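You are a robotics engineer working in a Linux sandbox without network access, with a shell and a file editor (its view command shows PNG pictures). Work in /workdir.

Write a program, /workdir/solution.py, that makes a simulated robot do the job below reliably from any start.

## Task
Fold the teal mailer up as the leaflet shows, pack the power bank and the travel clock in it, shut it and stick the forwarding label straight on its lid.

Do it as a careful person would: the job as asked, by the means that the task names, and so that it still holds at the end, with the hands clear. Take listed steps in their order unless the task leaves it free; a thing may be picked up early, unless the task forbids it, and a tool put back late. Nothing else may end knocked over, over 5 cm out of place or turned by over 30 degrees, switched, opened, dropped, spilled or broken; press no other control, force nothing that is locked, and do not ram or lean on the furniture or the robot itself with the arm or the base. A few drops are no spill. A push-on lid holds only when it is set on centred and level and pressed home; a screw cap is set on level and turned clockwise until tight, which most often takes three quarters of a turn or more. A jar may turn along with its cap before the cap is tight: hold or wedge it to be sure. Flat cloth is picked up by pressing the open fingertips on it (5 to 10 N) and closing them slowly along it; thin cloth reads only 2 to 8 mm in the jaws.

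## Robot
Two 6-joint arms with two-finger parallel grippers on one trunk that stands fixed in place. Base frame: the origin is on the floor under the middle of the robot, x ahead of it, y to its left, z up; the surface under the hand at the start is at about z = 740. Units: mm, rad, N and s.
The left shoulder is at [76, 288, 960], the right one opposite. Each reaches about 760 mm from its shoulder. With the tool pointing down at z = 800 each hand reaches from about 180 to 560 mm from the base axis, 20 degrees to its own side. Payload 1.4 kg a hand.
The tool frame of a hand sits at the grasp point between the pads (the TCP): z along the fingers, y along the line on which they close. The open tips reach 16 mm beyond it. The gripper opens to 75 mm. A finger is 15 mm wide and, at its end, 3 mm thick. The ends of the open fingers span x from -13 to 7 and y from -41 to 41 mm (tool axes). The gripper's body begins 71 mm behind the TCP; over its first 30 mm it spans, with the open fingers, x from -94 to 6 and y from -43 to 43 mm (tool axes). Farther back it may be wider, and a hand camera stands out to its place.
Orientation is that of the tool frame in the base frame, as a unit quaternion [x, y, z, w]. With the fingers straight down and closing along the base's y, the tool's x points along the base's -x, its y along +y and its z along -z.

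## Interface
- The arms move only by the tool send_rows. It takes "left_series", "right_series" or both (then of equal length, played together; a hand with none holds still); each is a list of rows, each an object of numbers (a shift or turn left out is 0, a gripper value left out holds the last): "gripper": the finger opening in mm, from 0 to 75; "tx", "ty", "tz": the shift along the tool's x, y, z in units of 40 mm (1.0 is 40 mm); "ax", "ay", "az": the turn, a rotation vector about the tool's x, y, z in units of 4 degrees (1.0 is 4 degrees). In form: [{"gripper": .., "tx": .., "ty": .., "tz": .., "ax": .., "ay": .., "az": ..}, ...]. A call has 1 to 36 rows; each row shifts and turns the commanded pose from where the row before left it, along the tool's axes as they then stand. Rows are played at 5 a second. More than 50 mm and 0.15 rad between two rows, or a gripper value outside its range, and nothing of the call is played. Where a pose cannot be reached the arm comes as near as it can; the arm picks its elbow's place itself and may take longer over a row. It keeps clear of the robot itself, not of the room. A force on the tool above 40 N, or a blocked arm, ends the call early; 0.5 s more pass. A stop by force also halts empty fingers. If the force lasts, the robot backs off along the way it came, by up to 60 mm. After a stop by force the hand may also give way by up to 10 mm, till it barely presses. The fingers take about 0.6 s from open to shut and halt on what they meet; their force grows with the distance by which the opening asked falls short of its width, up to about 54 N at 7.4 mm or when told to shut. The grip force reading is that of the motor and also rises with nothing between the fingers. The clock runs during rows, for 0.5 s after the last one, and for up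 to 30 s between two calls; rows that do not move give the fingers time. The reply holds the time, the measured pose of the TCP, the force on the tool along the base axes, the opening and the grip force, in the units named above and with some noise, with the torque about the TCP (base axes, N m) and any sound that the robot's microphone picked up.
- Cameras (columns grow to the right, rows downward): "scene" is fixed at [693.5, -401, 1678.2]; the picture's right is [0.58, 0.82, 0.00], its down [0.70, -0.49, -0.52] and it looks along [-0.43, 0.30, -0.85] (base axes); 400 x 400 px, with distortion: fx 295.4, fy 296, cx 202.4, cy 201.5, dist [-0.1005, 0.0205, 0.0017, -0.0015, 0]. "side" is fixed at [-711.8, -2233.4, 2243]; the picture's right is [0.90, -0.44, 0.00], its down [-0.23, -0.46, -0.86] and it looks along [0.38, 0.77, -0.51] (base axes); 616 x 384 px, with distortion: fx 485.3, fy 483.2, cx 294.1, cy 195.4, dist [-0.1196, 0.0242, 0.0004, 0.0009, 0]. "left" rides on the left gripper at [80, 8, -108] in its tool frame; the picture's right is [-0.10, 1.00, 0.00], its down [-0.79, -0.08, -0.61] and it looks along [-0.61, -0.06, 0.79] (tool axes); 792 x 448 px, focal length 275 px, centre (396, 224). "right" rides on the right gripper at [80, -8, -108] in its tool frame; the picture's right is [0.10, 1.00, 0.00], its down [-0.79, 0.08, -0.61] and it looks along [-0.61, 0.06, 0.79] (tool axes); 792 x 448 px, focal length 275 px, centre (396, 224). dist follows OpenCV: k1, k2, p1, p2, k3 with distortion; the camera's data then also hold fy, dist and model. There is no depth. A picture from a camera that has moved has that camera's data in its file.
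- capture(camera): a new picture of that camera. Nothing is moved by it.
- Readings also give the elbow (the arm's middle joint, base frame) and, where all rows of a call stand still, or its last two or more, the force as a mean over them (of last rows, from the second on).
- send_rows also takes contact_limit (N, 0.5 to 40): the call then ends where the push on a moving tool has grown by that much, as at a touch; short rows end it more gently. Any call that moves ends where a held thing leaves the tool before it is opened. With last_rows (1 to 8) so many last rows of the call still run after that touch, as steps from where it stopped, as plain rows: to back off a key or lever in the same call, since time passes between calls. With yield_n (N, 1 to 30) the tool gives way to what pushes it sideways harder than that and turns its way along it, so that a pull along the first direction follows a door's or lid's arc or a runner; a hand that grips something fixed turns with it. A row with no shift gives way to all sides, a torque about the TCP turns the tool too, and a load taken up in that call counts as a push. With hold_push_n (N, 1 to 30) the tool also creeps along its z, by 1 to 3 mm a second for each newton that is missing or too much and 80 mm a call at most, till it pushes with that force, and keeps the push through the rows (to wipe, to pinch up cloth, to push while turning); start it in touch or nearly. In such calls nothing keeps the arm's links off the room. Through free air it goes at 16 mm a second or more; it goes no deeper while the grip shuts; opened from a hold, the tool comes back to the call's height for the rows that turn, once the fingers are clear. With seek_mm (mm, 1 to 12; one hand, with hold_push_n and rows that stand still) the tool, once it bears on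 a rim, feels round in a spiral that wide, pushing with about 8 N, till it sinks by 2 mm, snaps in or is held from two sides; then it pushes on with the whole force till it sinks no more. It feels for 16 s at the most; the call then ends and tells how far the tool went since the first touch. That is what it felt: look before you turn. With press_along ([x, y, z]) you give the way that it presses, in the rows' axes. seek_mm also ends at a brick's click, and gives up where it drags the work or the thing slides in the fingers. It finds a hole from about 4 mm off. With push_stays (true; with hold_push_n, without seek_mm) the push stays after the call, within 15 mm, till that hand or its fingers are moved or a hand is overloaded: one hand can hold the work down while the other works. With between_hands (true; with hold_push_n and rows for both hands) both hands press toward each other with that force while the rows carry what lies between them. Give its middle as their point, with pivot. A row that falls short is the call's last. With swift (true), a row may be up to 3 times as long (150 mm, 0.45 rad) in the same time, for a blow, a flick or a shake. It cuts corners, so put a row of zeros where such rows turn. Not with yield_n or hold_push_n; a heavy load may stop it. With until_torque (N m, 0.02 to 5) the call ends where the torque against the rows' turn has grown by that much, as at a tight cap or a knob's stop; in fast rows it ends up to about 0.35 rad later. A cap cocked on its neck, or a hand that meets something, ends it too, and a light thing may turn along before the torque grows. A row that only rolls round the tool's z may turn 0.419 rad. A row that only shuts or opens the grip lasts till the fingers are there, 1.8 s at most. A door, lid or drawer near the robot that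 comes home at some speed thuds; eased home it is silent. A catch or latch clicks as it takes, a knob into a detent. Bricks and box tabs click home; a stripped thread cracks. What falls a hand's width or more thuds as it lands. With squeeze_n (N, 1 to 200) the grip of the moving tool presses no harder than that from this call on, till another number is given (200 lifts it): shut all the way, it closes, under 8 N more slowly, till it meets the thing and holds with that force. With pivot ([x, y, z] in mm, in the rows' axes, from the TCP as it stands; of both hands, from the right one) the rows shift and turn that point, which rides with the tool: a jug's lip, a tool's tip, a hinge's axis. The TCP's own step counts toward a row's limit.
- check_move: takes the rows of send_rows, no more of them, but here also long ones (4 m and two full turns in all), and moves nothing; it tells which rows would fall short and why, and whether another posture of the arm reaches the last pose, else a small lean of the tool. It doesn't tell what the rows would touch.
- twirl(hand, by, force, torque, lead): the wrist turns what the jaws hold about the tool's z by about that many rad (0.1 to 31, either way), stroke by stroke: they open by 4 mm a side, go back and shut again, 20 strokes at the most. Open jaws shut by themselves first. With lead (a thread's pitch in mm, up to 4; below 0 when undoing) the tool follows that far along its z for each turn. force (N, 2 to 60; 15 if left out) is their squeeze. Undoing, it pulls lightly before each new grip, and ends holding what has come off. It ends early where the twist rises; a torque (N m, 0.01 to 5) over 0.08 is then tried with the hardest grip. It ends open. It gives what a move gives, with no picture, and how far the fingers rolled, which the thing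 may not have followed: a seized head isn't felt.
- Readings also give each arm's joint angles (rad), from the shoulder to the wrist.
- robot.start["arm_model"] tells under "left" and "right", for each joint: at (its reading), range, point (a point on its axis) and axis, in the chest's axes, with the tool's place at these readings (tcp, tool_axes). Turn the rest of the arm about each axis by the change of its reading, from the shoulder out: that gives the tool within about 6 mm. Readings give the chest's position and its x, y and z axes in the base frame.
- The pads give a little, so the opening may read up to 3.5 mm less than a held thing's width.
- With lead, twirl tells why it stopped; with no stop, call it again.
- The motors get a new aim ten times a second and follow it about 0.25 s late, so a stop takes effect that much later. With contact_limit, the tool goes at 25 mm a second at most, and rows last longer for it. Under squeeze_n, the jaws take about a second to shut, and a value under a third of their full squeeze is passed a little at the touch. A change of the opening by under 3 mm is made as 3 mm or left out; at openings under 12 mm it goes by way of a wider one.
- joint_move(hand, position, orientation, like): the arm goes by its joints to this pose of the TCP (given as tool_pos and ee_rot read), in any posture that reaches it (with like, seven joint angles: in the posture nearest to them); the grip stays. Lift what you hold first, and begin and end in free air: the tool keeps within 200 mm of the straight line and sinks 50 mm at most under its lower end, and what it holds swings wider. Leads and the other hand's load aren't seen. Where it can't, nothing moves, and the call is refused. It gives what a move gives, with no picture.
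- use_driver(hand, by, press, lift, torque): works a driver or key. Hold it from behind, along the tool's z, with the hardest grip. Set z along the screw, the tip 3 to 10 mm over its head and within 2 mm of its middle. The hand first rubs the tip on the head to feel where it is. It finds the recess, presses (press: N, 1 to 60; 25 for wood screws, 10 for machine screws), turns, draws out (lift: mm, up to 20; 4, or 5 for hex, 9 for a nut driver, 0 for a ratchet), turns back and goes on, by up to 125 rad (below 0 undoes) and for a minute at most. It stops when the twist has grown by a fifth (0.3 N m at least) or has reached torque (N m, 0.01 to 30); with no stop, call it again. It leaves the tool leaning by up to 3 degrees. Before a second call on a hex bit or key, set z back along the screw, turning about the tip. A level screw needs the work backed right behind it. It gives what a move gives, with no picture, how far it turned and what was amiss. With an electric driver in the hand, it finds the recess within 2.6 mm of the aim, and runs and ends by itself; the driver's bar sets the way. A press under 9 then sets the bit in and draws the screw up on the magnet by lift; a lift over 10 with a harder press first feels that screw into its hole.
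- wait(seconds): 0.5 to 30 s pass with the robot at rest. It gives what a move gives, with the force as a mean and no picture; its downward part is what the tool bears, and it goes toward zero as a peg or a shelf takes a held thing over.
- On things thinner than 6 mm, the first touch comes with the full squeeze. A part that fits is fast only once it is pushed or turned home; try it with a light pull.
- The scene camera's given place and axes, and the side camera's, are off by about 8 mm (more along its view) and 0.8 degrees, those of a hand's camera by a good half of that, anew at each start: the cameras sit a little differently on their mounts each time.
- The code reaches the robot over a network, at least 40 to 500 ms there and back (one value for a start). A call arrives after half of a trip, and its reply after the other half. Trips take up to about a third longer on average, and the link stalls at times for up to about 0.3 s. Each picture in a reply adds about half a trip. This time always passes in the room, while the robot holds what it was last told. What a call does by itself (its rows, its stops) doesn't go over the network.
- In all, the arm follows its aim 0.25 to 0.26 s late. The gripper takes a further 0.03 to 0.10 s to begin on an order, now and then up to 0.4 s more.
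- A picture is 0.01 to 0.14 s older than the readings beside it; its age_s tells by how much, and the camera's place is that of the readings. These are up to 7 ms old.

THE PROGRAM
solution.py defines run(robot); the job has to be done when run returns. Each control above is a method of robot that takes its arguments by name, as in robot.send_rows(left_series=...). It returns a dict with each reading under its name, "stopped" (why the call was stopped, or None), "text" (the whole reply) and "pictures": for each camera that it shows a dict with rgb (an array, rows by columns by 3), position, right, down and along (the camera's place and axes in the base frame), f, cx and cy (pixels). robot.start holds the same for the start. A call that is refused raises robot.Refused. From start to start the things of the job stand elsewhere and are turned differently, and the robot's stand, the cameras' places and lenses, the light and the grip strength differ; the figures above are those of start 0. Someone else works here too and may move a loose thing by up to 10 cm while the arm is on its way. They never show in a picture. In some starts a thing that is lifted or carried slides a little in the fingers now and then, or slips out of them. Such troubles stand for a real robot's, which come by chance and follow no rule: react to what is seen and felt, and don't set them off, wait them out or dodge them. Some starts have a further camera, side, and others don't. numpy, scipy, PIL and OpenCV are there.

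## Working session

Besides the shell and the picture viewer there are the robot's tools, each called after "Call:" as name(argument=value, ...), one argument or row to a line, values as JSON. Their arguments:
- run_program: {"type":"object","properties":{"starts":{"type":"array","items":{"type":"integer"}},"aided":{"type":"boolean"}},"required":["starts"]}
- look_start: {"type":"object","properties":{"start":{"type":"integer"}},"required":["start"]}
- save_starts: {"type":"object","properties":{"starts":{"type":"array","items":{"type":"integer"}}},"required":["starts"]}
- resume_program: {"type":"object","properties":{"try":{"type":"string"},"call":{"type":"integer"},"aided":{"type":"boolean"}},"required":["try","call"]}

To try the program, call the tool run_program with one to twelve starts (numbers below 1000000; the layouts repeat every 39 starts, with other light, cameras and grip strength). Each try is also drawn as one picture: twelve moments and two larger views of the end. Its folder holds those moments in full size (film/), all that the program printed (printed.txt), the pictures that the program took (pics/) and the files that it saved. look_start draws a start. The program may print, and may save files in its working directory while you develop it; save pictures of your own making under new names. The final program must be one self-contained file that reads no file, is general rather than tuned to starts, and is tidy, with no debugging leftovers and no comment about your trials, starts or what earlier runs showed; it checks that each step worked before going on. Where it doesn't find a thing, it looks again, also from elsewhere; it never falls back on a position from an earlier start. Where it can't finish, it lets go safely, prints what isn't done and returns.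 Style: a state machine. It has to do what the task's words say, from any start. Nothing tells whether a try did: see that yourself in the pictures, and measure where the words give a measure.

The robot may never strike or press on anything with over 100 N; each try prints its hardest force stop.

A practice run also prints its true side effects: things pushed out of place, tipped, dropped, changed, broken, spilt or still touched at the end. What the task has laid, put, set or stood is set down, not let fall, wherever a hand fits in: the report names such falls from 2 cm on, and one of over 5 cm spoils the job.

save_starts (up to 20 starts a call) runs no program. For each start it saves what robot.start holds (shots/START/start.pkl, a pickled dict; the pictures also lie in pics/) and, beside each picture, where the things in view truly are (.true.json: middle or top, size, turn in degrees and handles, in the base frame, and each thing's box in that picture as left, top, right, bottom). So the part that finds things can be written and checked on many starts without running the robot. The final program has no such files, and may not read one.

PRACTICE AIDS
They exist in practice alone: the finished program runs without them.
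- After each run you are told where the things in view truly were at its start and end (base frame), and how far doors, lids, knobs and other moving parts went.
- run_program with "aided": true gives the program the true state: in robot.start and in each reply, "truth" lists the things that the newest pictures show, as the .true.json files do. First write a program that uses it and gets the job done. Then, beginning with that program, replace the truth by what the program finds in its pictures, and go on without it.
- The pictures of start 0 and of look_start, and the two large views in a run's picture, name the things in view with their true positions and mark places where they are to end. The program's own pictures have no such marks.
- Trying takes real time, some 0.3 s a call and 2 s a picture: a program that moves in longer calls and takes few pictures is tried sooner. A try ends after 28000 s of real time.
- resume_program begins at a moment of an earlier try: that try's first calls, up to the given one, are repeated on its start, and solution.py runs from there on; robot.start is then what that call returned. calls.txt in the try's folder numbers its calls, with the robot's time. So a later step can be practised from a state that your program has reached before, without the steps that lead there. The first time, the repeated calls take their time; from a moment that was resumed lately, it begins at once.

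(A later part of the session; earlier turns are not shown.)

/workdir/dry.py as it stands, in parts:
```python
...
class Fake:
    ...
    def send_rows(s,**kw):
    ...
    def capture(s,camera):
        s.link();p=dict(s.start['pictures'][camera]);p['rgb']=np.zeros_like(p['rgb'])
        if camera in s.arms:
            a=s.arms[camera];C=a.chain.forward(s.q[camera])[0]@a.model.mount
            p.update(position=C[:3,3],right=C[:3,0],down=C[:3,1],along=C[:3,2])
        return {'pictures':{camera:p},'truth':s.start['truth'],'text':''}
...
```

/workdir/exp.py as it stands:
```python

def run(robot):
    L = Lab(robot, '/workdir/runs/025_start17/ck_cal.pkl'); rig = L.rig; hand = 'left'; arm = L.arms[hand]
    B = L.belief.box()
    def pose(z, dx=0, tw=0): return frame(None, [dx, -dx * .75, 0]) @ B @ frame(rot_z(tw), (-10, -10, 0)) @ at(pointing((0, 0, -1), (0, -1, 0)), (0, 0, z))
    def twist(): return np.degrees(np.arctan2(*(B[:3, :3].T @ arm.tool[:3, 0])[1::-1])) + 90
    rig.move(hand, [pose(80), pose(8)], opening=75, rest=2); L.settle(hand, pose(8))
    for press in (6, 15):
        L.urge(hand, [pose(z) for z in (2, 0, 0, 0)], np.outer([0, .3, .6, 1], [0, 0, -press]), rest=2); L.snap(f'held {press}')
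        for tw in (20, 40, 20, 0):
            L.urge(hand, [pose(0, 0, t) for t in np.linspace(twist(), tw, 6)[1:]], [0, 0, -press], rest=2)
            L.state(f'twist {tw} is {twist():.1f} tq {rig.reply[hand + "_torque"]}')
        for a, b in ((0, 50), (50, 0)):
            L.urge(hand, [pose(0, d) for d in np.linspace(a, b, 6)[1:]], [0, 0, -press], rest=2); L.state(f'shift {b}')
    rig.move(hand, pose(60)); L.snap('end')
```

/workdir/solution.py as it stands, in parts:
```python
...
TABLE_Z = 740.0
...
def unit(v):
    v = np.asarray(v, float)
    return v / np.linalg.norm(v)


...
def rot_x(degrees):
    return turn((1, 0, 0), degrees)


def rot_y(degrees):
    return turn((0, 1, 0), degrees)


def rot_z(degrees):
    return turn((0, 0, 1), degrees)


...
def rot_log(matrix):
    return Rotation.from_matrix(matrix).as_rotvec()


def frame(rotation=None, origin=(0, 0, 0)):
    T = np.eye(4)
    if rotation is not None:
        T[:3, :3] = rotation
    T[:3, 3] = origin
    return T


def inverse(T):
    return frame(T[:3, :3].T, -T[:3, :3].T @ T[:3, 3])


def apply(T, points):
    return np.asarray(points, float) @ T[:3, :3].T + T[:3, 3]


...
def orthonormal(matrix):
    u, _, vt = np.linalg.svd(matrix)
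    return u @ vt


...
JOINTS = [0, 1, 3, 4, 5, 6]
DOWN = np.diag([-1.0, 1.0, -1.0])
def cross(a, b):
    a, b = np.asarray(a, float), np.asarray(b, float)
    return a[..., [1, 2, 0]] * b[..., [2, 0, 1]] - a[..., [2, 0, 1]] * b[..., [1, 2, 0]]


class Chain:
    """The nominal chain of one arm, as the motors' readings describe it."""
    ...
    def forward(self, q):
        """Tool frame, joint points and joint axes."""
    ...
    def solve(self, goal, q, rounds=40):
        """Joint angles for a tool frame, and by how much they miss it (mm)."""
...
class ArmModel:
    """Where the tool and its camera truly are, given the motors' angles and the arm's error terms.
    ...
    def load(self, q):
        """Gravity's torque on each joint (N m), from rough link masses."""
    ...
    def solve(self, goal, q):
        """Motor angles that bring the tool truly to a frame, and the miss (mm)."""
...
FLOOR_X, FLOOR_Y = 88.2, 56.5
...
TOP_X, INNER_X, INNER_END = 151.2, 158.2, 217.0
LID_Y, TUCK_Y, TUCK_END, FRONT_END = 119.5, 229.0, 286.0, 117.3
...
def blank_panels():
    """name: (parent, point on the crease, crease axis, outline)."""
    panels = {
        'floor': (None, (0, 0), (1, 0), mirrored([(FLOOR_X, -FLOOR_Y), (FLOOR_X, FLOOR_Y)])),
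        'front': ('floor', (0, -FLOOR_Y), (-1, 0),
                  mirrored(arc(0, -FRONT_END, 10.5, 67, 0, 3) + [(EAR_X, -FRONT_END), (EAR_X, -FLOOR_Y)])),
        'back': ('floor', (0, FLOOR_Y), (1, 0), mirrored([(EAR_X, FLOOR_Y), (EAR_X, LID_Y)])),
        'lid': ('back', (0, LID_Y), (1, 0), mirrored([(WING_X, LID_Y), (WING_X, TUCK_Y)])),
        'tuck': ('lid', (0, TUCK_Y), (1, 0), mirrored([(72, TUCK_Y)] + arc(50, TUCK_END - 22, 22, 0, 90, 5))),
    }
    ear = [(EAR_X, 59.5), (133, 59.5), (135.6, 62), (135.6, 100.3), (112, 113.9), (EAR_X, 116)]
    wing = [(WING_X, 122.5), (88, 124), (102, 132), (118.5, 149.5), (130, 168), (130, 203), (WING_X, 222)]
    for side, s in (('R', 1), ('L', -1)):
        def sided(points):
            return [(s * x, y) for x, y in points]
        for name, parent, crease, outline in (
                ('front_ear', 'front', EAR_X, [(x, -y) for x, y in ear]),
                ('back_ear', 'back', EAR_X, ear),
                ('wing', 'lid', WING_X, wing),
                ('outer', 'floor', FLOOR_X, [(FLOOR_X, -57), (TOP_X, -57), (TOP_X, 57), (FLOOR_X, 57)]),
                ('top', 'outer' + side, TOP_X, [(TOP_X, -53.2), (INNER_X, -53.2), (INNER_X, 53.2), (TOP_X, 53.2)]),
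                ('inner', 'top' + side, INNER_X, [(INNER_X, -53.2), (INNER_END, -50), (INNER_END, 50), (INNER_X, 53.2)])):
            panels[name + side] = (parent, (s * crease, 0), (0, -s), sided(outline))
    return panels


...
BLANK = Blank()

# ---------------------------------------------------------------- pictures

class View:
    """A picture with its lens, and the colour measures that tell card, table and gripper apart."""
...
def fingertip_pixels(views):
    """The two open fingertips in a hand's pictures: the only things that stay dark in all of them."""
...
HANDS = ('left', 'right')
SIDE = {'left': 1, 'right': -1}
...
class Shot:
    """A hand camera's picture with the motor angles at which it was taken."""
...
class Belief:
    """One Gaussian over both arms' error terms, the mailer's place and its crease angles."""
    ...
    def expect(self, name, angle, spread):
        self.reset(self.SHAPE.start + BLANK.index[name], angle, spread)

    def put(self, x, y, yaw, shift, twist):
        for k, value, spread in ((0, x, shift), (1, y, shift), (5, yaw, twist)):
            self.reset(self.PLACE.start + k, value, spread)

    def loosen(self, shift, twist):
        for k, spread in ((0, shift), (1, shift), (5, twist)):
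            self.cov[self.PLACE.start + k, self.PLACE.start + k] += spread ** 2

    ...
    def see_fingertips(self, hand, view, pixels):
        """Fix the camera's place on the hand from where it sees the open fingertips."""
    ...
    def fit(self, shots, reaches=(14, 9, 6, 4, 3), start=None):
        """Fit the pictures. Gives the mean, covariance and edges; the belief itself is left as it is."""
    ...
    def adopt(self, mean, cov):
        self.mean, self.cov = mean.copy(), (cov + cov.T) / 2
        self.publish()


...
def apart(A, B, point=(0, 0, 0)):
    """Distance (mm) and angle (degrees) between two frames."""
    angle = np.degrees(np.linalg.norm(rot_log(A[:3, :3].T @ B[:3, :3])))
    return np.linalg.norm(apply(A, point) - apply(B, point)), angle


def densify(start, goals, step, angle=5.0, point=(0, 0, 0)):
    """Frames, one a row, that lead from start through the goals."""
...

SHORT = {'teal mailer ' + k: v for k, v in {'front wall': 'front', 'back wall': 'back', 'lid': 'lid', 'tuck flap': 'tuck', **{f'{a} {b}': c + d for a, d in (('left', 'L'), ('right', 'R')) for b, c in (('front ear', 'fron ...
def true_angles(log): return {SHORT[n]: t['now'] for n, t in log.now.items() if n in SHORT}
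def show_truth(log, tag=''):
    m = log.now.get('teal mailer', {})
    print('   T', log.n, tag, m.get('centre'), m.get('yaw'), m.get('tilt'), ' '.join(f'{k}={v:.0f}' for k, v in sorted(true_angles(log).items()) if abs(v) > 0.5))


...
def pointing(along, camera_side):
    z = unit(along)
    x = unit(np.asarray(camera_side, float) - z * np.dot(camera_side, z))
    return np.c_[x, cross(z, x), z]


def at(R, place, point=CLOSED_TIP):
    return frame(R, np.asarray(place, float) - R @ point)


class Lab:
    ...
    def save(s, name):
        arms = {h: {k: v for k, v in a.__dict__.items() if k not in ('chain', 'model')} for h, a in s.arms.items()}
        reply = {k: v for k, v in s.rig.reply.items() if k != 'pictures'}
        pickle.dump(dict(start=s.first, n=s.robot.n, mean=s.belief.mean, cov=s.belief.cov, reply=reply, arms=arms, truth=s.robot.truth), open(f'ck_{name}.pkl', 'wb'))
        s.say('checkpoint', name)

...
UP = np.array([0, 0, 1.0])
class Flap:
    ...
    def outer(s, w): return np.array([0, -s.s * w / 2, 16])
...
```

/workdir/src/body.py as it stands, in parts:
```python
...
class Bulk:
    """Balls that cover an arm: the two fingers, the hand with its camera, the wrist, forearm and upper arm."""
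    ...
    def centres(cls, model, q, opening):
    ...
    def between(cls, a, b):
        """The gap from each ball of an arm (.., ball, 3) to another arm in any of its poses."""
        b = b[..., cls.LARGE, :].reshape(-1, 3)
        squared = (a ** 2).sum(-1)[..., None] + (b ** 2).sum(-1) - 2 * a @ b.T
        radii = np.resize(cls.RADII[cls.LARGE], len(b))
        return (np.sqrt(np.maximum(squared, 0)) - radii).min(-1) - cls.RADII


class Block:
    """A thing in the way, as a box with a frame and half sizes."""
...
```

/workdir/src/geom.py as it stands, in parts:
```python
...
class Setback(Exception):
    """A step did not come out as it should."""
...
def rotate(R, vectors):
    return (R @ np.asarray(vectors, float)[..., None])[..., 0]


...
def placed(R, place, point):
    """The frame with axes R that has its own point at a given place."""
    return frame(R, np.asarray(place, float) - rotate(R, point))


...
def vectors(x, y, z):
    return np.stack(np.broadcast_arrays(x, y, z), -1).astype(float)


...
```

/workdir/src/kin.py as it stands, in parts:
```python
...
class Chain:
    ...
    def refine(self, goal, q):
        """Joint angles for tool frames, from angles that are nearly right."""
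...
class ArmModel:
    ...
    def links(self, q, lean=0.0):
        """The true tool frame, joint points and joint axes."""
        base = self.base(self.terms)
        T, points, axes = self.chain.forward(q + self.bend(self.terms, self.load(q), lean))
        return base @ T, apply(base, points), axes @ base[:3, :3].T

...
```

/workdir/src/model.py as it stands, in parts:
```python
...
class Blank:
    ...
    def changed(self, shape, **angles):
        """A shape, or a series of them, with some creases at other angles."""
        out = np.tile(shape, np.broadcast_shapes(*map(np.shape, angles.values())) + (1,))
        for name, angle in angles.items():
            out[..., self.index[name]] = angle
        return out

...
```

```bash
cd /workdir && cat > src/motion.py <<'E'


# ---------------------------------------------------------------- moving the arms

TIP_END = np.array([0.0, 0.0, 16.0])
WIDE = 75.0


class Arm:
    """One arm: its readings, the pose last commanded, and commands that make up for the joints' friction."""
    FRICTION = np.radians([0.33, 1.1, 0.65, 0.45, 0.62, 0.45])
    STIFFNESS = np.array([55, 70, 70, 22, 12, 12.0])

    def __init__(self, hand, start):
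        self.hand = hand
        chest = frame(orthonormal(np.array(start['chest axes']).T), start['chest position'])
        self.chain = Chain(start['arm_model'][hand], chest, SIDE[hand])
        self.model = ArmModel(self.chain)
        self.read(start)
        self.resync()
        self.opening = min(self.width, WIDE)

    def read(self, reply):
        self.stated = frame(Rotation.from_quat(reply[self.hand + '_ee_rot']).as_matrix(), reply[self.hand + '_tool_pos'])
        self.q = self.chain.refine(self.stated, np.array(reply[self.hand + '_joint angles'])[JOINTS])
        self.width = reply[self.hand + '_grip_width']
        self.force = np.array(reply[self.hand + '_contact_force'])

    def resync(self):
        self.command, self.q_command = self.stated.copy(), self.q.copy()

    @property
    def lean(self):
        """Which way each joint is being urged, from -1 to 1."""
        return np.clip((self.q_command - self.q) / self.FRICTION, -1, 1)

    @property
    def tool(self):
        return self.model.links(self.q, self.lean)[0]

    @property
    def balls(self):
        return Bulk.centres(self.model, self.q, self.width)

    def joint_path(self, frames):
        path, margin = self.model.solve(frames)
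        if margin.min() < -4:
            raise Setback(f'the {self.hand} arm cannot reach that far')
        return path

    def commands(self, path, forces=None, point=TIP_END):
        """Commands that lead each joint by its friction along a path, and bear with forces at a tool point."""
        lead, last, out = self.lean * self.FRICTION, self.q, []
        for q in path:
            lead = np.clip(lead + 12 * (q - last), -self.FRICTION, self.FRICTION)
            out.append(q + lead)
            last = q
        out = np.array(out)
        if forces is not None:
            T, points, axes = self.chain.forward(path)
            out += rotate(cross(axes, apply(T, point)[:, None] - points), forces) / 1000 / self.STIFFNESS
        return out

    def even(self, commands, openings):
        """Commands with their openings, and steps put in wherever one would be too long for a row."""
        commands = np.clip(commands, *(self.chain.limits + (0.004, -0.004)).T)
        openings = np.broadcast_to(self.opening if openings is None else openings, len(commands))
        joints = np.r_[[self.q_command], commands]
        frames, out = self.chain.forward(joints)[0], []
        for i, opening in enumerate(openings):
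            distance, angle = apart(frames[i], frames[i + 1])
            count = int(np.ceil(max(distance / 44, angle / 7.6, 1e-6)))
            out += [(q, opening) for q in np.linspace(joints[i], joints[i + 1], count + 1)[1:]]
        return out

    def rows(self, steps):
        rows = []
        for q, opening in steps:
            T = self.chain.forward(q)[0]
            step = inverse(self.command) @ T
            values = np.r_[step[:3, 3] / 40, np.degrees(rot_log(step[:3, :3])) / 4]
            rows.append(dict(zip(('tx', 'ty', 'tz', 'ax', 'ay', 'az'), map(float, values))))
            if opening != self.opening:
                rows[-1]['gripper'] = self.opening = float(np.clip(opening, 0, WIDE))
            self.command, self.q_command = T, q
        return rows


class Rig:
    """Both arms and the robot that plays their rows."""

    def __init__(self, robot):
        self.robot, self.heard = robot, ''
        self.arms = {hand: Arm(hand, robot.start) for hand in HANDS}

    def play(self, moves, rest=0, **options):
        """Play commands and openings, given per hand. A stop is a setback unless a contact limit asks for one."""
        steps = {hand: self.arms[hand].even(*move) for hand, move in moves.items()}
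        length = max(map(len, steps.values())) + rest
        steps = {hand: some + [some[-1]] * (length - len(some)) for hand, some in steps.items()}
        for first in range(0, length, 36):
            series = {hand + '_series': self.arms[hand].rows(some[first:first + 36]) for hand, some in steps.items()}
            reply = self.robot.send_rows(**series, **options)
            self.heard += ''.join(line for line in reply['text'].splitlines() if 'sound' in line)
            for arm in self.arms.values():
                arm.read(reply)
            if reply['stopped'] or 'short by' in reply['text']:
                for hand in moves:
                    self.arms[hand].resync()
                if 'contact_limit' in options:
                    return False
                raise Setback(f"a move ended early: {reply['stopped'] or 'it fell short'}")
        return True

    def along(self, hand, goals, openings=None, forces=None, point=TIP_END, step=15.0, angle=5.0):
        """Commands and openings for a path through goals; openings and forces are given at the goals."""
        arm = self.arms[hand]
        goals = np.reshape(goals, (-1, 4, 4))
        pieces = [densify(a, [b], step, angle, point) for a, b in zip([arm.tool, *goals], goals)]
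        ends = np.cumsum([len(piece) for piece in pieces]) - 1
        rows = np.arange(ends[-1] + 1)
        if openings is not None:
            openings = np.interp(rows, ends, np.broadcast_to(openings, len(goals)))
        if forces is not None:
            forces = np.array([np.interp(rows, ends, part) for part in np.broadcast_to(forces, (len(goals), 3)).T]).T
        return arm.commands(arm.joint_path(np.concatenate(pieces)), forces, point), openings

    def move(self, hand, goals, openings=None, forces=None, point=TIP_END, step=15.0, angle=5.0, **options):
        return self.play({hand: self.along(hand, goals, openings, forces, point, step, angle)}, **options)

    def grip(self, hand, opening, rest=2, **options):
        """Work the fingers alone. Gives the width that they come to."""
        arm = self.arms[hand]
        self.play({hand: ([arm.q_command], opening)}, rest, **options)
        return arm.width

    def settle(self, hand, goal, point=TIP_END, tolerance=1.2):
        """Work off what the soft joints leave between the tool and its goal."""
        arm = self.arms[hand]
        for _ in range(3):
            if apart(arm.tool, goal, point)[0] < tolerance:
                break
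            error = arm.joint_path(goal) - arm.q
            urge, need = arm.q_command - arm.q, np.sign(error) * arm.FRICTION
            slipping = np.sign(error) * (urge - need) > -0.3 * arm.FRICTION
            urge = np.where(np.abs(error) > np.radians(0.08), np.where(slipping, urge, need) + error, urge)
            self.play({hand: ([arm.q + urge], None)}, rest=2)

    def shot(self, hand, slack=1.0):
        arm = self.arms[hand]
        view = View(self.robot.capture(camera=hand)['pictures'][hand])
        q = arm.chain.refine(view.stated @ inverse(arm.model.mount), arm.q)
        return Shot(hand, view, q, arm.model.load(q), arm.lean, slack)
E
cat > src/plan.py <<'E'


# ---------------------------------------------------------------- choosing strokes and routes

class Leg:
    """Part of a stroke: tool poses in the box frame, with the opening and the mailer's shape at each."""

    def __init__(self, poses, opening, shape, point=TIP_END, touches=()):
        self.poses, self.point = poses, point
        count = poses.shape[-3]
        self.openings, self.shape = np.broadcast_to(opening, count), shape
        self.touches = np.isin(BLANK.names, touches)


class Family:
    """A kind of stroke: a function that gives its cost and named legs, and the values to try for its arguments."""

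    def __init__(self, build, hands=HANDS, **values):
        self.build, self.hands, self.names = build, hands, list(values)
        self.rows = np.array(list(itertools.product(*values.values())), float)

    def poses(self, shape):
        cost, legs = self.build(shape, **{name: self.rows[:, [i]] for i, name in enumerate(self.names)})
        poses = [np.broadcast_to(leg.poses, (len(self.rows),) + leg.poses.shape[-3:]) for leg in legs.values()]
        return np.broadcast_to(cost, (len(self.rows), 1))[:, 0], np.concatenate(poses, 1)


class Stroke:
    """One member of a family, for one hand."""

    def __init__(self, family, row, hand, shape):
        self.family, self.hand = family, hand
        self.values = dict(zip(family.names, family.rows[row]))
        self.margin, self.balls = 0.0, None
        self.reshape(shape)

    def reshape(self, shape):
        self.cost, self.legs = self.family.build(shape, **self.values)

    @property
    def score(self):
        return min(self.margin, Planner.AMPLE) - self.cost


class Planner:
    """Knows what is in the way, and finds strokes and routes that keep clear of it."""
    AMPLE, BERTH, APART = 14.0, 28.0, 14.0

    def __init__(self, arms, belief):
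        self.arms, self.belief = arms, belief
        self.blocks = {'stand': STAND}
        self.random = np.random.default_rng(0)

    def room_gaps(self, balls, ignore=()):
        gaps = balls[..., 2] - TABLE_Z
        for name, block in self.blocks.items():
            if name not in ignore:
                gaps = np.minimum(gaps, np.where(np.arange(len(Bulk.RADII)) < Bulk.LOWER, block.gaps(balls), np.inf))
        return gaps - Bulk.RADII

    def rate(self, stroke, box, ignore=()):
        """The least room that a stroke has, to things (mm) or to the joints' limits (degrees)."""
        model, margins, swept = self.arms[stroke.hand].model, [], []
        for leg in stroke.legs.values():
            q, spare = model.solve(box @ leg.poses, exact=False)
            balls = Bulk.centres(model, q, leg.openings)
            card = BLANK.gaps(box @ BLANK.frames(leg.shape), balls) - Bulk.RADII
            card[:, leg.touches, :Bulk.FINGERS] = np.inf
            gaps = np.minimum(card.min(1), self.room_gaps(balls, ignore)) + Bulk.AT_WORK
            margins += [spare.min(), gaps.min(), 50 - np.degrees(np.abs(np.diff(q, axis=0)).max(initial=0))]
            swept.append(balls)
        stroke.margin, stroke.balls = min(margins), np.concatenate(swept)

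    def strokes(self, families, box, shape, count=1, limit=150, ignore=()):
        """The best strokes of some families, the best first."""
        promising = []
        for family in families:
            cost, poses = family.poses(shape)
            for hand in family.hands:
                spare = self.arms[hand].model.solve(box @ poses, exact=False)[1].min(1)
                bound = np.minimum(spare, self.AMPLE) - cost
                promising += [(bound[row], family, row, hand) for row in np.flatnonzero(spare > 0)]
        promising.sort(key=lambda entry: -entry[0])
        found = []
        for bound, family, row, hand in promising[:limit]:
            if len(found) >= count and found[count - 1].score >= bound:
                break
            stroke = Stroke(family, row, hand, shape)
            self.rate(stroke, box, ignore)
            if stroke.margin > 0:
                found = sorted(found + [stroke], key=lambda s: -s.score)
        return found[:count]

    def route(self, hand, goal, opening):
        """Joint angles by way of which the hand gets to a frame, clear of everything."""
        arm, others = self.arms[hand], self.arms[OTHER[hand]].balls
        panels = self.belief.box() @ BLANK.frames(self.belief.shape)

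        def gaps(q):
            balls = Bulk.centres(arm.model, q, opening)
            card = BLANK.gaps(panels, balls).min(-2) - Bulk.RADII
            return np.minimum(np.minimum(card, self.room_gaps(balls)), Bulk.between(balls, others) - self.APART / 2).min(-1)

        def length(a, b):
            return np.linalg.norm((a - b) * (400, 400, 330, 230, 180, 110), axis=-1)
        ends = np.array([arm.q, arm.joint_path(goal)])
        end_gaps = gaps(ends)

        def clear(q):
            allowed = np.min([gap + 0.2 * length(q, end) for gap, end in zip(end_gaps, ends)], 0)
            return gaps(q) > np.minimum(self.BERTH, allowed) - 3
        backed = [frame(None, up * UP) @ T @ frame(None, -back * UP) for T in (arm.tool, goal)
                  for back, up in ((40, 0), (90, 0), (0, 40), (0, 90), (60, 60), (30, 150))]
        backed, spare = arm.model.solve(np.array(backed), exact=False)
        about = ends[0] + self.random.uniform(-0.2, 1.2, (90, 1)) * (ends[1] - ends[0])
        about += self.random.normal((0, -0.25, 0, -0.1, 0, 0), (0.3, 0.3, 0.25, 0.4, 0.3, 0.4), (90, 6))
        nodes = np.r_[backed[spare > 0], np.clip(about, *(arm.chain.limits + (0.15, -0.15)).T)]
        nodes = np.r_[ends, nodes[clear(nodes)]]
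        costs, checked = length(nodes[:, None], nodes) + 40, set()
        for _ in range(400):
            before = csgraph.dijkstra(csr_matrix(costs), indices=1, return_predecessors=True)[1]
            if before[0] < 0:
                break
            way = [0]
            while way[-1] != 1:
                way.append(before[way[-1]])
            for a, b in zip(way, way[1:]):
                if (a, b) not in checked and not clear(np.linspace(nodes[a], nodes[b], int(costs[a, b] / 14))).all():
                    costs[a, b] = costs[b, a] = 0
                    break
                checked.add((a, b))
            else:
                return self.paced(nodes[way], length)
        raise Setback(f'the {hand} hand has no free way')

    @staticmethod
    def paced(corners, length):
        """Rows along straight lines of joint angles, slow at the corners."""
        rows = []
        for a, b in zip(corners, corners[1:]):
            t = np.linspace(0, 1, int(length(a, b) / 32) + 3)[1:, None]
            rows.append(a + (b - a) * (t - 0.7 * np.sin(2 * np.pi * t) / (2 * np.pi)))
        return np.concatenate(rows)
E
cat > src/strokes.py <<'E'


# ---------------------------------------------------------------- strokes
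#
# Most strokes are laid out in a crease's frame: x out along the unfolded panel, y along the crease, z the way
# it folds. The fingers close across the crease. 'side' is the end of the crease that the camera faces, 'lean'
# tilts the hand toward its camera, 'roll' tilts it the way the panel folds.

LENGTH = {'front': FRONT_END - FLOOR_Y, 'wing': 53.0, 'inner': INNER_END - INNER_X, 'tuck': TUCK_END - TUCK_Y}


def across(side, lean, roll):
    return rot_y(-roll) @ pointing(-UP, vectors(0, side, 0)) @ rot_y(-lean)


def fingertip(lean, offset=0.0):
    """The tool point that touches first when the hand leans; offset picks a finger."""
    return vectors(np.clip(0.4 * lean, -4, 4), offset, 16)


def pinch_stroke(name):
    """One fingertip pins the card behind a crease, the other catches the flap's edge, and the hand rolls it up."""
    length = LENGTH[name.rstrip('RL')]
    inside = (WIDE - length) / 2

    def build(shape, side, lean, roll, along):
        crease, start = BLANK.crease(name, shape), shape[BLANK.index[name]]
        touches = (name, BLANK.names[BLANK.parent[BLANK.index[name]]])

        def leg(rolls, heights, opening, angles):
            point = fingertip(lean, -side * opening / 2)
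            poses = crease @ placed(across(side, lean, rolls), vectors(-inside, along, heights), point)
            return Leg(poses, opening, BLANK.changed(shape, **{name: angles}), fingertip(lean, -side * 15), touches)
        steps = np.linspace(0.25, 1, 4)
        return 0.05 * np.abs(lean - 10) + 0.25 * (55 - roll), {
            'near': leg(-2.2, np.array([55, 9]), WIDE, start),
            'press': leg(-2.2, np.array([4, 0, 0, 0, 0]), WIDE, start),
            'shut': leg(-2.2, np.array([0]), length + inside, start),
            'roll': leg(roll * steps, 0, length + inside - 3, 45 * steps),
            'open': leg(roll, np.array([0]), WIDE, 45),
            'leave': leg(roll * np.array([0.6, 0.2]), np.array([25, 60]), WIDE, 20)}
    return build


def hold_stroke(name, at):
    """Both open fingertips press a flat panel to the table."""
    def build(shape, x, y, facing, lean, opening=50.0):
        R = rot_z(facing) @ across(1, lean, 0)
        shape = BLANK.changed(shape, **{name: 0.0})

        def leg(heights):
            poses = placed(R, vectors(at[0] + x, at[1] + y, heights), fingertip(lean))
            return Leg(poses, opening, shape, fingertip(lean), (name,))
        return 0.04 * np.abs(lean - 10), {'near': leg(np.array([50, 12])), 'press': leg(np.array([4, 0, 0, 0]))}
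    return build
E
cat > src/dev.py <<'E'


import pickle, time, sys, os
np.set_printoptions(precision=1, suppress=True, linewidth=200)
DEV = open('dev.txt', 'w')

class Log:
    def __init__(s, robot):
        s.robot = robot; s.start = robot.start; s.Refused = robot.Refused; s.n = 0; s.truth = {}
        s.f = open('log.pkl', 'wb'); s.dump('start', {}, robot.start)
    def dump(s, name, kw, r):
        r = dict(r); r['pictures'] = {c: {k: v for k, v in p.items() if k != 'rgb'} for c, p in r.get('pictures', {}).items()}
        s.now = {t['name']: t for t in r.get('truth', [])}; s.truth.update(s.now)
        pickle.dump((s.n, name, kw, r, time.time()), s.f); s.f.flush()
        for l in r.get('text', '').split('\n'):
            if 'short' in l or 'stopped' in l or 'sound' in l or 'hear' in l or 'click' in l: print('   !!', s.n, l, file=DEV, flush=True)
    def __getattr__(s, name):
        def call(**kw):
            s.n += 1
            r = getattr(s.robot, name)(**kw); s.dump(name, kw, r); return r
        return call

SHORT = {'teal mailer ' + k: v for k, v in {'front wall': 'front', 'back wall': 'back', 'lid': 'lid', 'tuck flap': 'tuck', **{f'{a} {b}': c + d for a, d in (('left', 'L'), ('right', 'R')) for b, c in (('front ear', 'front_ear'), ('back ear', 'back_ear'), ('lid wing', 'wing'), ('outer wall', 'outer'), ('wall top', 'top'), ('inner wall', 'inner'))}}.items()}
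def true_angles(log): return {SHORT[n]: t['now'] for n, t in log.now.items() if n in SHORT}
HOME = {'left': [230, 330, 960], 'right': [230, -330, 960]}


class Lab:
    def __init__(s, robot, resume=None):
        s.robot = Log(robot)
        st = pickle.load(open(resume, 'rb')) if resume else None
        if st: s.robot.start = st['start']; s.robot.n = st['n']
        s.first = {k: v for k, v in s.robot.start.items() if k != 'pictures'}
        s.rig = Rig(s.robot); s.arms = s.rig.arms
        s.belief = Belief({h: s.arms[h].model for h in HANDS}); s.planner = Planner(s.arms, s.belief); s.extra = {}
        if st:
            s.belief.adopt(st['mean'], st['cov']); s.robot.truth.update(st['truth']); s.extra = st.get('extra', {})
            for h in HANDS: s.arms[h].__dict__.update(st['arms'][h])
        s.place_things()

    def place_things(s):
        for n in ('power bank', 'travel clock', 'forwarding label'):
            t = s.robot.truth.get(n)
            if t and n == 'forwarding label': s.planner.blocks['feeder'] = Block(frame(rot_z(t['yaw'] + 90), t['centre']) @ frame(None, (20, 0, -37)), (75, 62, 39))
            elif t: s.planner.blocks[n] = Block(frame(rot_z(t['yaw']), t['centre']), np.array(t['size']) / 2)

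    def say(s, *a):
        print(s.robot.n, *a, file=DEV, flush=True)

    def save(s, name):
        arms = {h: {k: v for k, v in a.__dict__.items() if k not in ('chain', 'model')} for h, a in s.arms.items()}
        pickle.dump(dict(start=s.first, n=s.robot.n, mean=s.belief.mean, cov=s.belief.cov, arms=arms, truth=s.robot.truth, extra=s.extra), open(f'ck_{name}.pkl', 'wb'))
        s.say('checkpoint', name)

    def tip(s, hand, point=TIP_END):
        return apply(inverse(s.belief.box()) @ s.arms[hand].tool, point)

    def state(s, tag='', hand=None, cams=()):
        for c in cams: s.robot.capture(camera=c)
        m = s.robot.now.get('teal mailer', {})
        s.say(tag, *([f'tip {s.tip(hand)} w {s.arms[hand].width} F {s.arms[hand].force}'] if hand else []), '|', m.get('centre'), m.get('yaw'), m.get('tilt'),
              ' '.join(f'{k}={v:.0f}' for k, v in sorted(true_angles(s.robot).items()) if abs(v) > 0.5))

    def travel(s, hand, goal, opening=None):
        arm = s.arms[hand]
        path = s.planner.route(hand, goal, max(arm.width, opening or 0))
        s.rig.play({hand: (arm.commands(path), opening)}, rest=2)

    def home(s, *hands):
        for h in hands or HANDS: s.travel(h, frame(DOWN, HOME[h]), WIDE)

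    def leg(s, stroke, name, forces=None, part=slice(None), openings=None, **kw):
        leg, box = stroke.legs[name], s.belief.box()
        if forces is not None: forces = np.asarray(forces, float) @ box[:3, :3].T
        return s.rig.move(stroke.hand, box @ leg.poses[part], leg.openings[part] if openings is None else openings, forces, leg.point, **kw)

    def look(s, hand, shift=0, twist=0, true_shape=True, reaches=(20, 14, 9, 6, 4, 3)):
        shot = s.rig.shot(hand)
        if true_shape:
            for k, v in true_angles(s.robot).items(): s.belief.expect(k, v, 1.0)
        s.belief.loosen(shift, twist)
        mean, cov, ed = s.belief.fit([shot], reaches); s.belief.adopt(mean, cov)
        s.say('look', hand, *([len(ed[0].miss), ed[0].sought, np.median(abs(ed[0].miss)).round(2)] if ed else []), s.belief.mean[s.belief.PLACE][[0, 1, 5]], 'true', s.robot.truth['teal mailer']['centre'], s.robot.truth['teal mailer']['yaw'])

    def true_shape(s, cam='scene'):
        s.robot.capture(camera=cam)
        for k, v in true_angles(s.robot).items(): s.belief.expect(k, v, 1.0)

    def calibrate(s, count=6):
        m = s.robot.truth['teal mailer']; c = np.array(m['centre']); rng = np.random.default_rng(2)
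        s.belief.put(c[0], c[1], m['yaw'], 15, 3)
        s.home()
        shots = {h: [] for h in HANDS}
        for h in HANDS:
            arm, sg = s.arms[h], SIDE[h]
            while len(shots[h]) < count:
                p = c + [rng.uniform(-130, 100), sg*rng.uniform(-40, 200), 0]; p[2] = rng.uniform(800, 900)
                R = rot_z(-sg*rng.uniform(-40, 110)) @ rot_y(rng.uniform(-30, 25)) @ rot_x(rng.uniform(-35, 35)) @ DOWN
                cam = p + R @ [80, 0, -108]; v = R @ unit([-.45, 0, .89])
                hit = cam + v*(740-cam[2])/v[2]
                if v[2] > -0.4 or np.linalg.norm(hit-c) > 130 or p[0] < 280 or (p[2] < 860 and p[1] > 170): continue
                if arm.model.solve(frame(R, p))[1] < 8: continue
                s.travel(h, frame(R, p), WIDE); s.rig.grip(h, WIDE); shots[h].append(s.rig.shot(h))
            s.home(h)
            s.say(h, 'tips', s.belief.see_fingertips(h, shots[h][0].view, fingertip_pixels([x.view for x in shots[h]])))
        for i in range(count):
            for h in HANDS:
                mean, cov, ed = s.belief.fit([shots[h][i]], (30, 20, 14, 9, 6, 4, 3) if i < 3 else (9, 6, 4, 3)); s.belief.adopt(mean, cov)
        s.say('calibrated', s.belief.mean[s.belief.PLACE])

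    def choose(s, *families, **kw):
        t = time.time(); found = s.planner.strokes(families, s.belief.box(), s.belief.shape, **kw)
        if not found: raise Setback('no stroke')
        s.say('chose', found[0].hand, {k: round(float(v)) for k, v in found[0].values.items()}, 'margin', round(found[0].margin), f'{time.time() - t:.1f}s')
        return found[0]
E
echo "geom kin model edges estimate body motion plan strokes" > PARTS
cat > build.sh <<'E'
#!/bin/bash
# usage: build.sh [extra parts in src/]; PARTS + dev + extras + exp.py
cd /workdir; for p in $(cat PARTS) dev "$@"; do cat src/$p.py; done > solution.py; cat exp.py >> solution.py
E
```

```text
(no output)
```

```bash
cd /workdir && python3 - <<'E'
s=open('src/plan.py').read()
s=s.replace("def strokes(self, families, box, shape, count=1, limit=150, ignore=()):","def strokes(self, families, box, shape, hands=HANDS, count=1, limit=150, ignore=()):")
s=s.replace("            for hand in family.hands:\n","            for hand in hands:\n")
s=s.replace("def __init__(self, build, hands=HANDS, **values):\n        self.build, self.hands, self.names = build, hands, list(values)","def __init__(self, build, **values):\n        self.build, self.names = build, list(values)")
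s=s.replace("""    def route(self""","""    def pair(self, works, holds, box, shape):
        \"\"\"The best stroke for one hand together with a hold for the other, and their score.\"\"\"
        best = None, None, -np.inf
        for hand in HANDS:
            workers = self.strokes(works, box, shape, [hand], count=10)
            if not workers:
                continue
            shapes = np.concatenate([np.reshape(leg.shape, (-1, BLANK.count)) for leg in workers[0].legs.values()])
            panels = box @ BLANK.frames(shapes)
            for hold in self.strokes(holds, box, shape, [OTHER[hand]], count=60):
                card = BLANK.gaps(panels, hold.balls[-1]) - Bulk.RADII + Bulk.AT_WORK
                card[:, hold.legs['press'].touches, :Bulk.FINGERS] = np.inf
                for work in workers:
                    margin, cost = min(work.margin, hold.margin, card.min(), self.AMPLE), work.cost + hold.cost
                    if margin > 0 and margin - cost > best[2]:
                        margin = min(margin, Bulk.between(hold.balls[-1], work.balls).min() - self.APART)
                        if margin > 0 and margin - cost > best[2]:
                            best = work, hold, margin - cost
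        return best

    def route(self""")
open('src/plan.py','w').write(s)
s=open('src/strokes.py').read()
s=s.replace("shape = BLANK.changed(shape, **{name: 0.0})","shape = BLANK.changed(shape, **dict.fromkeys(panels, 0.0))").replace("fingertip(lean), (name,))","fingertip(lean), panels)").replace("def hold_stroke(name, at):","def hold_stroke(panels, at):").replace("press a flat panel","press flat panels")
s+='''

def bite_stroke(name, upright):
    """The fingers take a raised flap by its faces, from a slope over the table, and swing it upright."""
    length = LENGTH[name.rstrip('RL')]

    def build(shape, side, lean, along, slope):
        crease, start = BLANK.crease(name, shape), shape[BLANK.index[name]]
        edge = length * vectors(cos(start), 0, sin(start))
        inward, above = -vectors(cos(slope), 0, sin(slope)), vectors(-sin(slope), 0, cos(slope))
        depth = np.minimum(24, (edge[2] - 6.5) / sin(slope))
        play = np.clip((start - 10) / 4, 2, 12)
        opening = 36.0
        R = across(side, lean, slope - 90)
        middle = edge + along * np.ones(1)[:, None] * Y if np.ndim(along) == 0 else edge + along[..., None] * Y
        middle = middle + np.asarray(depth)[..., None] * inward + (opening / 2 - play) * above
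        raised = (length * sin(slope) - edge[2]) * UP
        shut = placed(R, middle - (opening / 2 - play) * above + raised, TIP_END)
        slid = frame(None, vectors(length * (cos(start) - cos(slope)), 0, 0))
        angles = slope + (upright - slope) * np.linspace(0.2, 1, 5)
        swung = slid @ frame(rot_y(slope - angles)) @ inverse(slid) @ shut
        way_in = np.array([(30, 0, 40), (24, 0, 0), (0, 0, 0)]) if start < 40 else np.c_[[-70, -34, 0]] * inward
        return 0.05 * np.abs(lean - 10) + 0.12 * np.abs(slope - max(start, 30)), {
            'near': Leg(crease @ placed(R, middle + way_in[:2], TIP_END) if start < 40 else crease @ placed(R, middle + way_in[..., :2, :], TIP_END), opening, shape),
            'in': Leg(crease @ placed(R, middle, TIP_END), opening, shape, touches=(name,)),
            'shut': Leg(crease @ shut, 0.0, shape, touches=(name,)),
            'swing': Leg(crease @ swung, 0.0, BLANK.changed(shape, **{name: np.linspace(45, upright, 5)}), touches=(name,))}
    return build


def sweep_stroke(name):
    """Shut fingers push a standing flap over until it lies flat, and let it come back."""
    length, radius = LENGTH[name.rstrip('RL')], 42.0

    def build(shape, side, lean, along, first, last):
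        crease, start = BLANK.crease(name, shape), shape[BLANK.index[name]]

        def leg(u, z, done, angles):
            R = across(side, lean, first + (last - first) * done)
            poses = crease @ placed(R, vectors(u, along, z), fingertip(lean))
            return Leg(poses, 0.0, BLANK.changed(shape, **{name: angles}), fingertip(lean), (name,))
        outside, low = length * cos(start) + 24, max(8, radius * sin(start - 10))
        over, back = np.linspace(start, 171, 9), np.linspace(155, 65, 5)
        return 0.05 * np.abs(lean - 10) + 0.06 * np.abs(first + 30) + 0.03 * np.abs(last), {
            'near': leg(outside, low + np.array([60, 0]), 0, start),
            'over': leg(radius * cos(over), radius * sin(over), np.linspace(0, 1, 9), over),
            'back': leg(radius * cos(back), radius * sin(back), np.linspace(0.9, 0.3, 5), back + 5),
            'leave': leg(36, np.array([50, 90]), 0.3, 88)}
    return build
'''
open('src/strokes.py','w').write(s)
E
cat > exp.py <<'E'


LEANS = (-20, -5, 10, 25, 40)
def pinch(L, name, alongs):
    st = L.choose(Family(pinch_stroke(name), side=(1, -1), lean=LEANS, roll=(30, 38, 46, 55), along=alongs)); h = st.hand
    near = st.legs['near']; L.travel(h, L.belief.box() @ near.poses[0], WIDE); L.look(h, 1, .3)
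    L.leg(st, 'near', part=slice(1, 2), rest=2); L.rig.settle(h, L.belief.box() @ near.poses[1], near.point)
    L.leg(st, 'press', np.outer([0, .3, .6, 1, 1], [0, 0, -18]), rest=2); L.state('pressed', h)
    L.leg(st, 'shut', [0, 0, -18], openings=0, squeeze_n=10, rest=5); L.state('shut', h)
    L.leg(st, 'roll', [0, 0, -18], openings=0, rest=1); L.state('rolled', h, [h])
    L.leg(st, 'open', [0, 0, -9], rest=3); L.leg(st, 'leave'); L.look(h, 2, .5); L.state('pinched', h)
    return st

def bite(L, name, alongs, upright, slopes=(30, 36, 44)):
    st = L.choose(Family(bite_stroke(name, upright), side=(1, -1), lean=LEANS, along=alongs, slope=slopes)); h = st.hand
    near = st.legs['near']; L.travel(h, L.belief.box() @ near.poses[0], near.openings[0]); L.look(h, 1, .3); st.reshape(L.belief.shape); near = st.legs['near']
    L.leg(st, 'near', part=slice(1, 2), rest=2); L.rig.settle(h, L.belief.box() @ near.poses[1]); L.state('near', h)
    L.leg(st, 'in', step=6, rest=2); L.state('in', h, [h])
    L.leg(st, 'shut', step=4, squeeze_n=200, rest=4); L.state('shut', h, [h])
    L.leg(st, 'swing', rest=2); L.state('swung', h, [h])
    return st

def run(robot):
    L = Lab(robot, '/workdir/runs/025_start17/ck_cal.pkl')
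    pinch(L, 'front', (-55, -30, 30, 55)); L.save('pinched')
    st = bite(L, 'front', (-55, -30, 30, 55), 95); L.save('bitten')
E
cat > dry.py <<'E'
"""Kinematic dry run of solution.py: catches crashes and unreachable poses."""
import sys,os,pickle,runpy,numpy as np
os.makedirs('/workdir/tmp/dry',exist_ok=True);os.chdir('/workdir/tmp/dry')
S=runpy.run_path('/workdir/solution.py');G=S['run'].__globals__
Rotation=G['Rotation'];N=sys.argv[1] if len(sys.argv)>1 else '3'
class Fake:
    class Refused(Exception):pass
    def __init__(s):
        s.start=pickle.load(open(f'/workdir/shots/{N}/start.pkl','rb'));s.arms=None
        import json
        s.start['truth']=json.load(open(f'/workdir/shots/{N}/pics/000_scene.true.json'))['things'];s.pics=s.start['pictures']
    def link(s):
        if s.arms is None:
            import gc
            rig=[o for o in gc.get_objects() if type(o).__name__=='Rig'][0]
            s.rig=rig;s.arms=rig.arms;s.q={h:a.q.copy() for h,a in s.arms.items()};s.w={h:a.width for h,a in s.arms.items()};s.clock=0
    def reply(s):
        r=dict(s.start);r['pictures']={};r['stopped']=None;r['text']='';r['clock']=s.clock;r['truth']=[]
        for h,a in s.arms.items():
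            T=a.chain.forward(s.q[h])[0];r[h+'_tool_pos']=T[:3,3];r[h+'_ee_rot']=Rotation.from_matrix(T[:3,:3]).as_quat()
            r[h+'_joint angles']=np.insert(s.q[h],2,0);r[h+'_grip_width']=s.w[h]
        return r
    def send_rows(s,**kw):
        s.link()
        for h,a in s.arms.items():
            rows=kw.get(h+'_series')
            if not rows:continue
            assert len(rows)<=36
            for r in rows:
                assert 40*np.linalg.norm([r.get(k,0) for k in('tx','ty','tz')])<=50 and np.radians(4*np.linalg.norm([r.get(k,0) for k in('ax','ay','az')]))<=.15
                if 'gripper' in r: s.w[h]=max(r['gripper'],2)
            s.q[h]=a.q_command-np.clip(a.q_command-s.q[h],-a.FRICTION,a.FRICTION);n=len(rows)
        s.clock+=.7+.2*n
        return s.reply()
    def wait(s,seconds): s.link();s.clock+=seconds;return s.reply()
    def check_move(s,**kw): return {'text':''}
    def capture(s,camera):
        s.link();p=dict(s.pics[camera]);p['rgb']=np.zeros_like(p['rgb'])
        if camera in s.arms:
            a=s.arms[camera];C=a.chain.forward(s.q[camera])[0]@a.model.mount
            p.update(position=C[:3,3],right=C[:3,0],down=C[:3,1],along=C[:3,2])
        return {'pictures':{camera:p},'truth':[],'text':''}
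f=Fake()
try: S['run'](f);print('dry ok, clock',round(f.clock))
finally: os.system('grep -e chose -e pair dev.txt')
E
sed -i "s/L.look(h, 2, .5); L.state('pinched', h)/L.belief.expect(name, 20, 3); L.look(h, 2, .5); L.state('pinched', h)/" exp.py
./build.sh && python3 dry.py
```

```text
29 chose left {'side': 1, 'lean': 40, 'roll': 55, 'along': -55} margin 13 0.1s
numpy/_core/fromnumeric.py:3860: RuntimeWarning: Mean of empty slice.
  return _methods._mean(a, axis=axis, dtype=dtype,
numpy/_core/_methods.py:144: RuntimeWarning: invalid value encountered in scalar divide
  ret = ret.dtype.type(ret / rcount)
Traceback (most recent call last):
  File "/workdir/dry.py", line 44, in <module>
    try: S['run'](f);print('dry ok, clock',round(f.clock))
         ~~~~~~~~^^^
  File "/workdir/solution.py", line 1288, in run
    st = bite(L, 'front', (-55, -30, 30, 55), 95); L.save('bitten')
  File "/workdir/solution.py", line 1277, in bite
    st = L.choose(Family(bite_stroke(name, upright), side=(1, -1), lean=LEANS, along=alongs, slope=slopes)); h = st.hand
  File "/workdir/solution.py", line 1259, in choose
    t = time.time(); found = s.planner.strokes(families, s.belief.box(), s.belief.shape, **kw)
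                             ~~~~~~~~~~~~~~~~~^^^^^^^^^^^^^^^^^^^^^^^^^^^^^^^^^^^^^^^^^^^^^^^^
  File "/workdir/solution.py", line 958, in strokes
    cost, poses = family.poses(shape)
                  ~~~~~~~~~~~~^^^^^^^
  File "/workdir/solution.py", line 903, in poses
    cost, legs = self.build(shape, **{name: self.rows[:, [i]] for i, name in enumerate(self.names)})
                 ~~~~~~~~~~^^^^^^^^^^^^^^^^^^^^^^^^^^^^^^^^^^^^^^^^^^^^^^^^^^^^^^^^^^^^^^^^^^^^^^^^^
  File "/workdir/solution.py", line 1119, in build
    swung = slid @ frame(rot_y(slope - angles)) @ inverse(slid) @ shut
            ~~~~~~~~~~~~~~~~~~~~~~~~~~~~~~~~~~~~~~~~~~~~~~~~~~~~^~~~~~
ValueError: operands could not be broadcast together with remapped shapes [original->remapped]: (120,5,4,4)->(120,5,newaxis,newaxis) (120,120,4,4)->(120,120,newaxis,newaxis)  and requested shape (4,4)
```

```bash
cd /workdir && python3 - <<'E'
s=open('src/plan.py').read()
s=s.replace("self.values = dict(zip(family.names, family.rows[row]))","self.values = dict(zip(family.names, family.rows[row, :, None]))")
s=s.replace("        self.cost, self.legs = self.family.build(shape, **self.values)\n","        cost, self.legs = self.family.build(shape, **self.values)\n        self.cost = float(np.sum(cost))\n")
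s=s.replace("self.poses, self.point = poses, point","self.poses, self.point = poses, np.reshape(point, (-1, 3))[0]")
open('src/plan.py','w').write(s)
s=open('src/strokes.py').read()
a=s.index("    def build(shape, side, lean, along, slope):");b=s.index("def sweep_stroke")
s=s[:a]+'''    def build(shape, side, lean, along, slope):
        crease, start = BLANK.crease(name, shape), shape[BLANK.index[name]]
        R, opening = across(side, lean, slope - 90), 36.0
        depth = np.minimum(24, (length * sin(start) - 6.5) / sin(slope))
        aside = opening / 2 - np.clip((start - 10) / 4, 2, 16)
        u = length * cos(start) - depth * cos(slope) - aside * sin(slope)
        z = length * sin(start) - depth * sin(slope) + aside * cos(slope)
        way = np.array([60, depth.max() + 12])
        outside = (u + way * cos(slope), z + way * sin(slope)) if start > 30 else (u + 26, z + np.array([40, 0]))
        slide = length * (cos(start) - cos(slope))

        def held(angles):
            place = vectors(slide + (length - depth) * cos(angles), along, (length - depth) * sin(angles))
            return crease @ placed(across(side, lean, angles - 90), place, TIP_END)
        steps = np.linspace(0.2, 1, 5)
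        return 0.05 * np.abs(lean - 10) + 0.12 * np.abs(slope - max(start, 30)), {
            'near': Leg(crease @ placed(R, vectors(outside[0], along, outside[1]), TIP_END), opening, shape),
            'in': Leg(crease @ placed(R, vectors(u, along, z), TIP_END), opening, shape, touches=(name,)),
            'shut': Leg(held(slope), 0.0, shape, touches=(name,)),
            'swing': Leg(held(slope + (upright - slope) * steps), 0.0,
                         BLANK.changed(shape, **{name: start + (upright - start) * steps}), touches=(name,))}
    return build


'''+s[b:]
open('src/strokes.py','w').write(s)
s=open('src/dev.py').read()
s=s.replace("round(float(v))","round(float(v[0]))")
s=s.replace("import pickle, time, sys, os\n","import pickle, time, sys, os, warnings\nwarnings.filterwarnings('ignore', category=RuntimeWarning)\n")
open('src/dev.py','w').write(s)
E
./build.sh && python3 dry.py
```

```text
29 chose left {'side': 1, 'lean': 40, 'roll': 55, 'along': -55} margin 13 0.2s
39 chose left {'side': 1, 'lean': 10, 'along': -55, 'slope': 30} margin 18 0.0s
dry ok, clock 35
```

Call:
resume_program(
  try="025_start17",
  call=29,
  aided=true,
)

```text
start 17: the program crashed; ended at 80 s after 7 calls; force stops 0; side effects: parcel is still touched; picture: runs/027_start17/film.png
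truly, at the start (base frame, mm): teal mailer middle [340.0, 125.0, 741.0], turned -151.0 degrees; power bank middle [374.0, -309.0, 748.0], turned 52.0 degrees; teal mailer inside top [342.0, 121.0, 743.0], turned -151.0 degrees; travel clock middle [254.0, -141.0, 749.0], turned -82.0 degrees; forwarding label middle [368.0, 493.0, 815.0], turned -123.0 degrees; teal mailer right back ear middle [285.0, -4.0, 741.0], turned to 0.0 degrees (shut 90.0, open 0.0); teal mailer right lid wing middle [336.0, -77.0, 741.0], turned to 0.0 degrees (shut 90.0, open 0.0); teal mailer right wall top middle [204.0, 51.0, 741.0], turned to -0.0 degrees (shut 90.0, open 0.0); teal mailer right outer wall middle [235.0, 67.0, 741.0], turned to -0.0 degrees (shut 90.0, open 0.0); teal mailer right inner wall middle [174.0, 34.0, 741.0], turned to -0.0 degrees (shut 90.0, open 0.0); teal mailer front wall middle [298.0, 202.0, 741.0], turned to 0.0 degrees (shut 90.0, open 0.0); teal mailer back wall middle [382.0, 47.0, 741.0], turned to -0.0 degrees (shut 90.0, open 0.0); teal mailer lid middle [424.0, -29.0, 741.0], turned to 0.0 degrees (shut 90.0, open 0.0); teal mailer left front ear middle [395.0, 253.0, 741.0], turned to -0.0 degrees (shut 90.0, open 0.0); teal mailer tuck flap middle [463.0, -101.0, 741.0], turned to 0.0 degrees (shut 90.0, open 0.0); teal mailer right front ear middle [202.0, 148.0, 741.0], turned to -0.0 degrees (shut 90.0, open 0.0)
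truly, at the end (base frame, mm): teal mailer middle [341.0, 125.0, 742.0], turned -151.0 degrees; power bank middle [374.0, -309.0, 748.0], turned 52.0 degrees; teal mailer inside top [343.0, 121.0, 743.0], turned -151.0 degrees; travel clock middle [254.0, -141.0, 749.0], turned -82.0 degrees; forwarding label middle [368.0, 493.0, 815.0], turned -123.0 degrees; teal mailer front wall middle [299.0, 202.0, 742.0], turned to 0.0 degrees (shut 90.0, open 0.0); teal mailer left front ear middle [396.0, 253.0, 742.0], turned to 0.0 degrees (shut 90.0, open 0.0); teal mailer left outer wall middle [446.0, 182.0, 742.0], turned to 0.0 degrees (shut 90.0, open 0.0); teal mailer left wall top middle [477.0, 198.0, 742.0], turned to -0.0 degrees (shut 90.0, open 0.0); teal mailer right front ear middle [203.0, 148.0, 742.0], turned to 0.0 degrees (shut 90.0, open 0.0); teal mailer left inner wall middle [507.0, 215.0, 742.0], turned to -0.0 degrees (shut 90.0, open 0.0); teal mailer back wall middle [383.0, 47.0, 742.0], turned to -0.0 degrees (shut 90.0, open 0.0); teal mailer right outer wall middle [235.0, 67.0, 742.0], turned to 0.2 degrees (shut 90.0, open 0.0); teal mailer left back ear middle [479.0, 101.0, 742.0], turned to 0.0 degrees (shut 90.0, open 0.0); teal mailer right wall top middle [205.0, 51.0, 742.0], turned to -0.0 degrees (shut 90.0, open 0.0); teal mailer right back ear middle [285.0, -4.0, 742.0], turned to 0.0 degrees (shut 90.0, open 0.0)
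truly, parts that move: teal mailer right back ear turns from 90 (shut) to 0 (open) degrees: 0 at the start, 0 to 0 on the way, 0 at the end; teal mailer right lid wing turns from 90 (shut) to 0 (open) degrees: 0 at the start, 0 to 0 on the way, 0 at the end; teal mailer right wall top turns from 90 (shut) to 0 (open) degrees: -0 at the start, -0 to -0 on the way, -0 at the end; teal mailer right outer wall turns from 90 (shut) to 0 (open) degrees: -0 at the start, -0 to 0.2 on the way, 0.2 at the end; teal mailer right inner wall turns from 90 (shut) to 0 (open) degrees: -0 at the start, -0 to -0 on the way, -0 at the end; teal mailer front wall turns from 90 (shut) to 0 (open) degrees: 0 at the start, 0 to 0 on the way, 0 at the end; teal mailer back wall turns from 90 (shut) to 0 (open) degrees: -0 at the start, -0 to -0 on the way, -0 at the end; teal mailer lid turns from 90 (shut) to 0 (open) degrees: 0 at the start, 0 to 0 on the way, 0 at the end
Traceback (most recent call last):
  File "solution.py", line 1289, in run
    pinch(L, 'front', (-55, -30, 30, 55)); L.save('pinched')
    ~~~~~^^^^^^^^^^^^^^^^^^^^^^^^^^^^^^^^
  File "solution.py", line 1272, in pinch
    L.leg(st, 'press', np.outer([0, .3, .6, 1, 1], [0, 0, -18]), rest=2); L.state('pressed', h)
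    ~~~~~^^^^^^^^^^^^^^^^^^^^^^^^^^^^^^^^^^^^^^^^^^^^^^^^^^^^^^^^^^^^^^^
  File "solution.py", line 1224, in leg
    return s.rig.move(stroke.hand, box @ leg.poses[part], leg.openings[part] if openings is None else openings, forces, leg.point, **kw)
           ~~~~~~~~~~^^^^^^^^^^^^^^^^^^^^^^^^^^^^^^^^^^^^^^^^^^^^^^^^^^^^^^^^^^^^^^^^^^^^^^^^^^^^^^^^^^^^^^^^^^^^^^^^^^^^^^^^^^^^^^^^^^^
  File "solution.py", line 856, in move
    return self.play({hand: self.along(hand, goals, openings, forces, point, step, angle)}, **options)
           ~~~~~~~~~^^^^^^^^^^^^^^^^^^^^^^^^^^^^^^^^^^^^^^^^^^^^^^^^^^^^^^^^^^^^^^^^^^^^^^^^^^^^^^^^^^
  File "solution.py", line 839, in play
    raise Setback(f"a move ended early: {reply['stopped'] or 'it fell short'}")
<run_path>.Setback: a move ended early: it fell short
```

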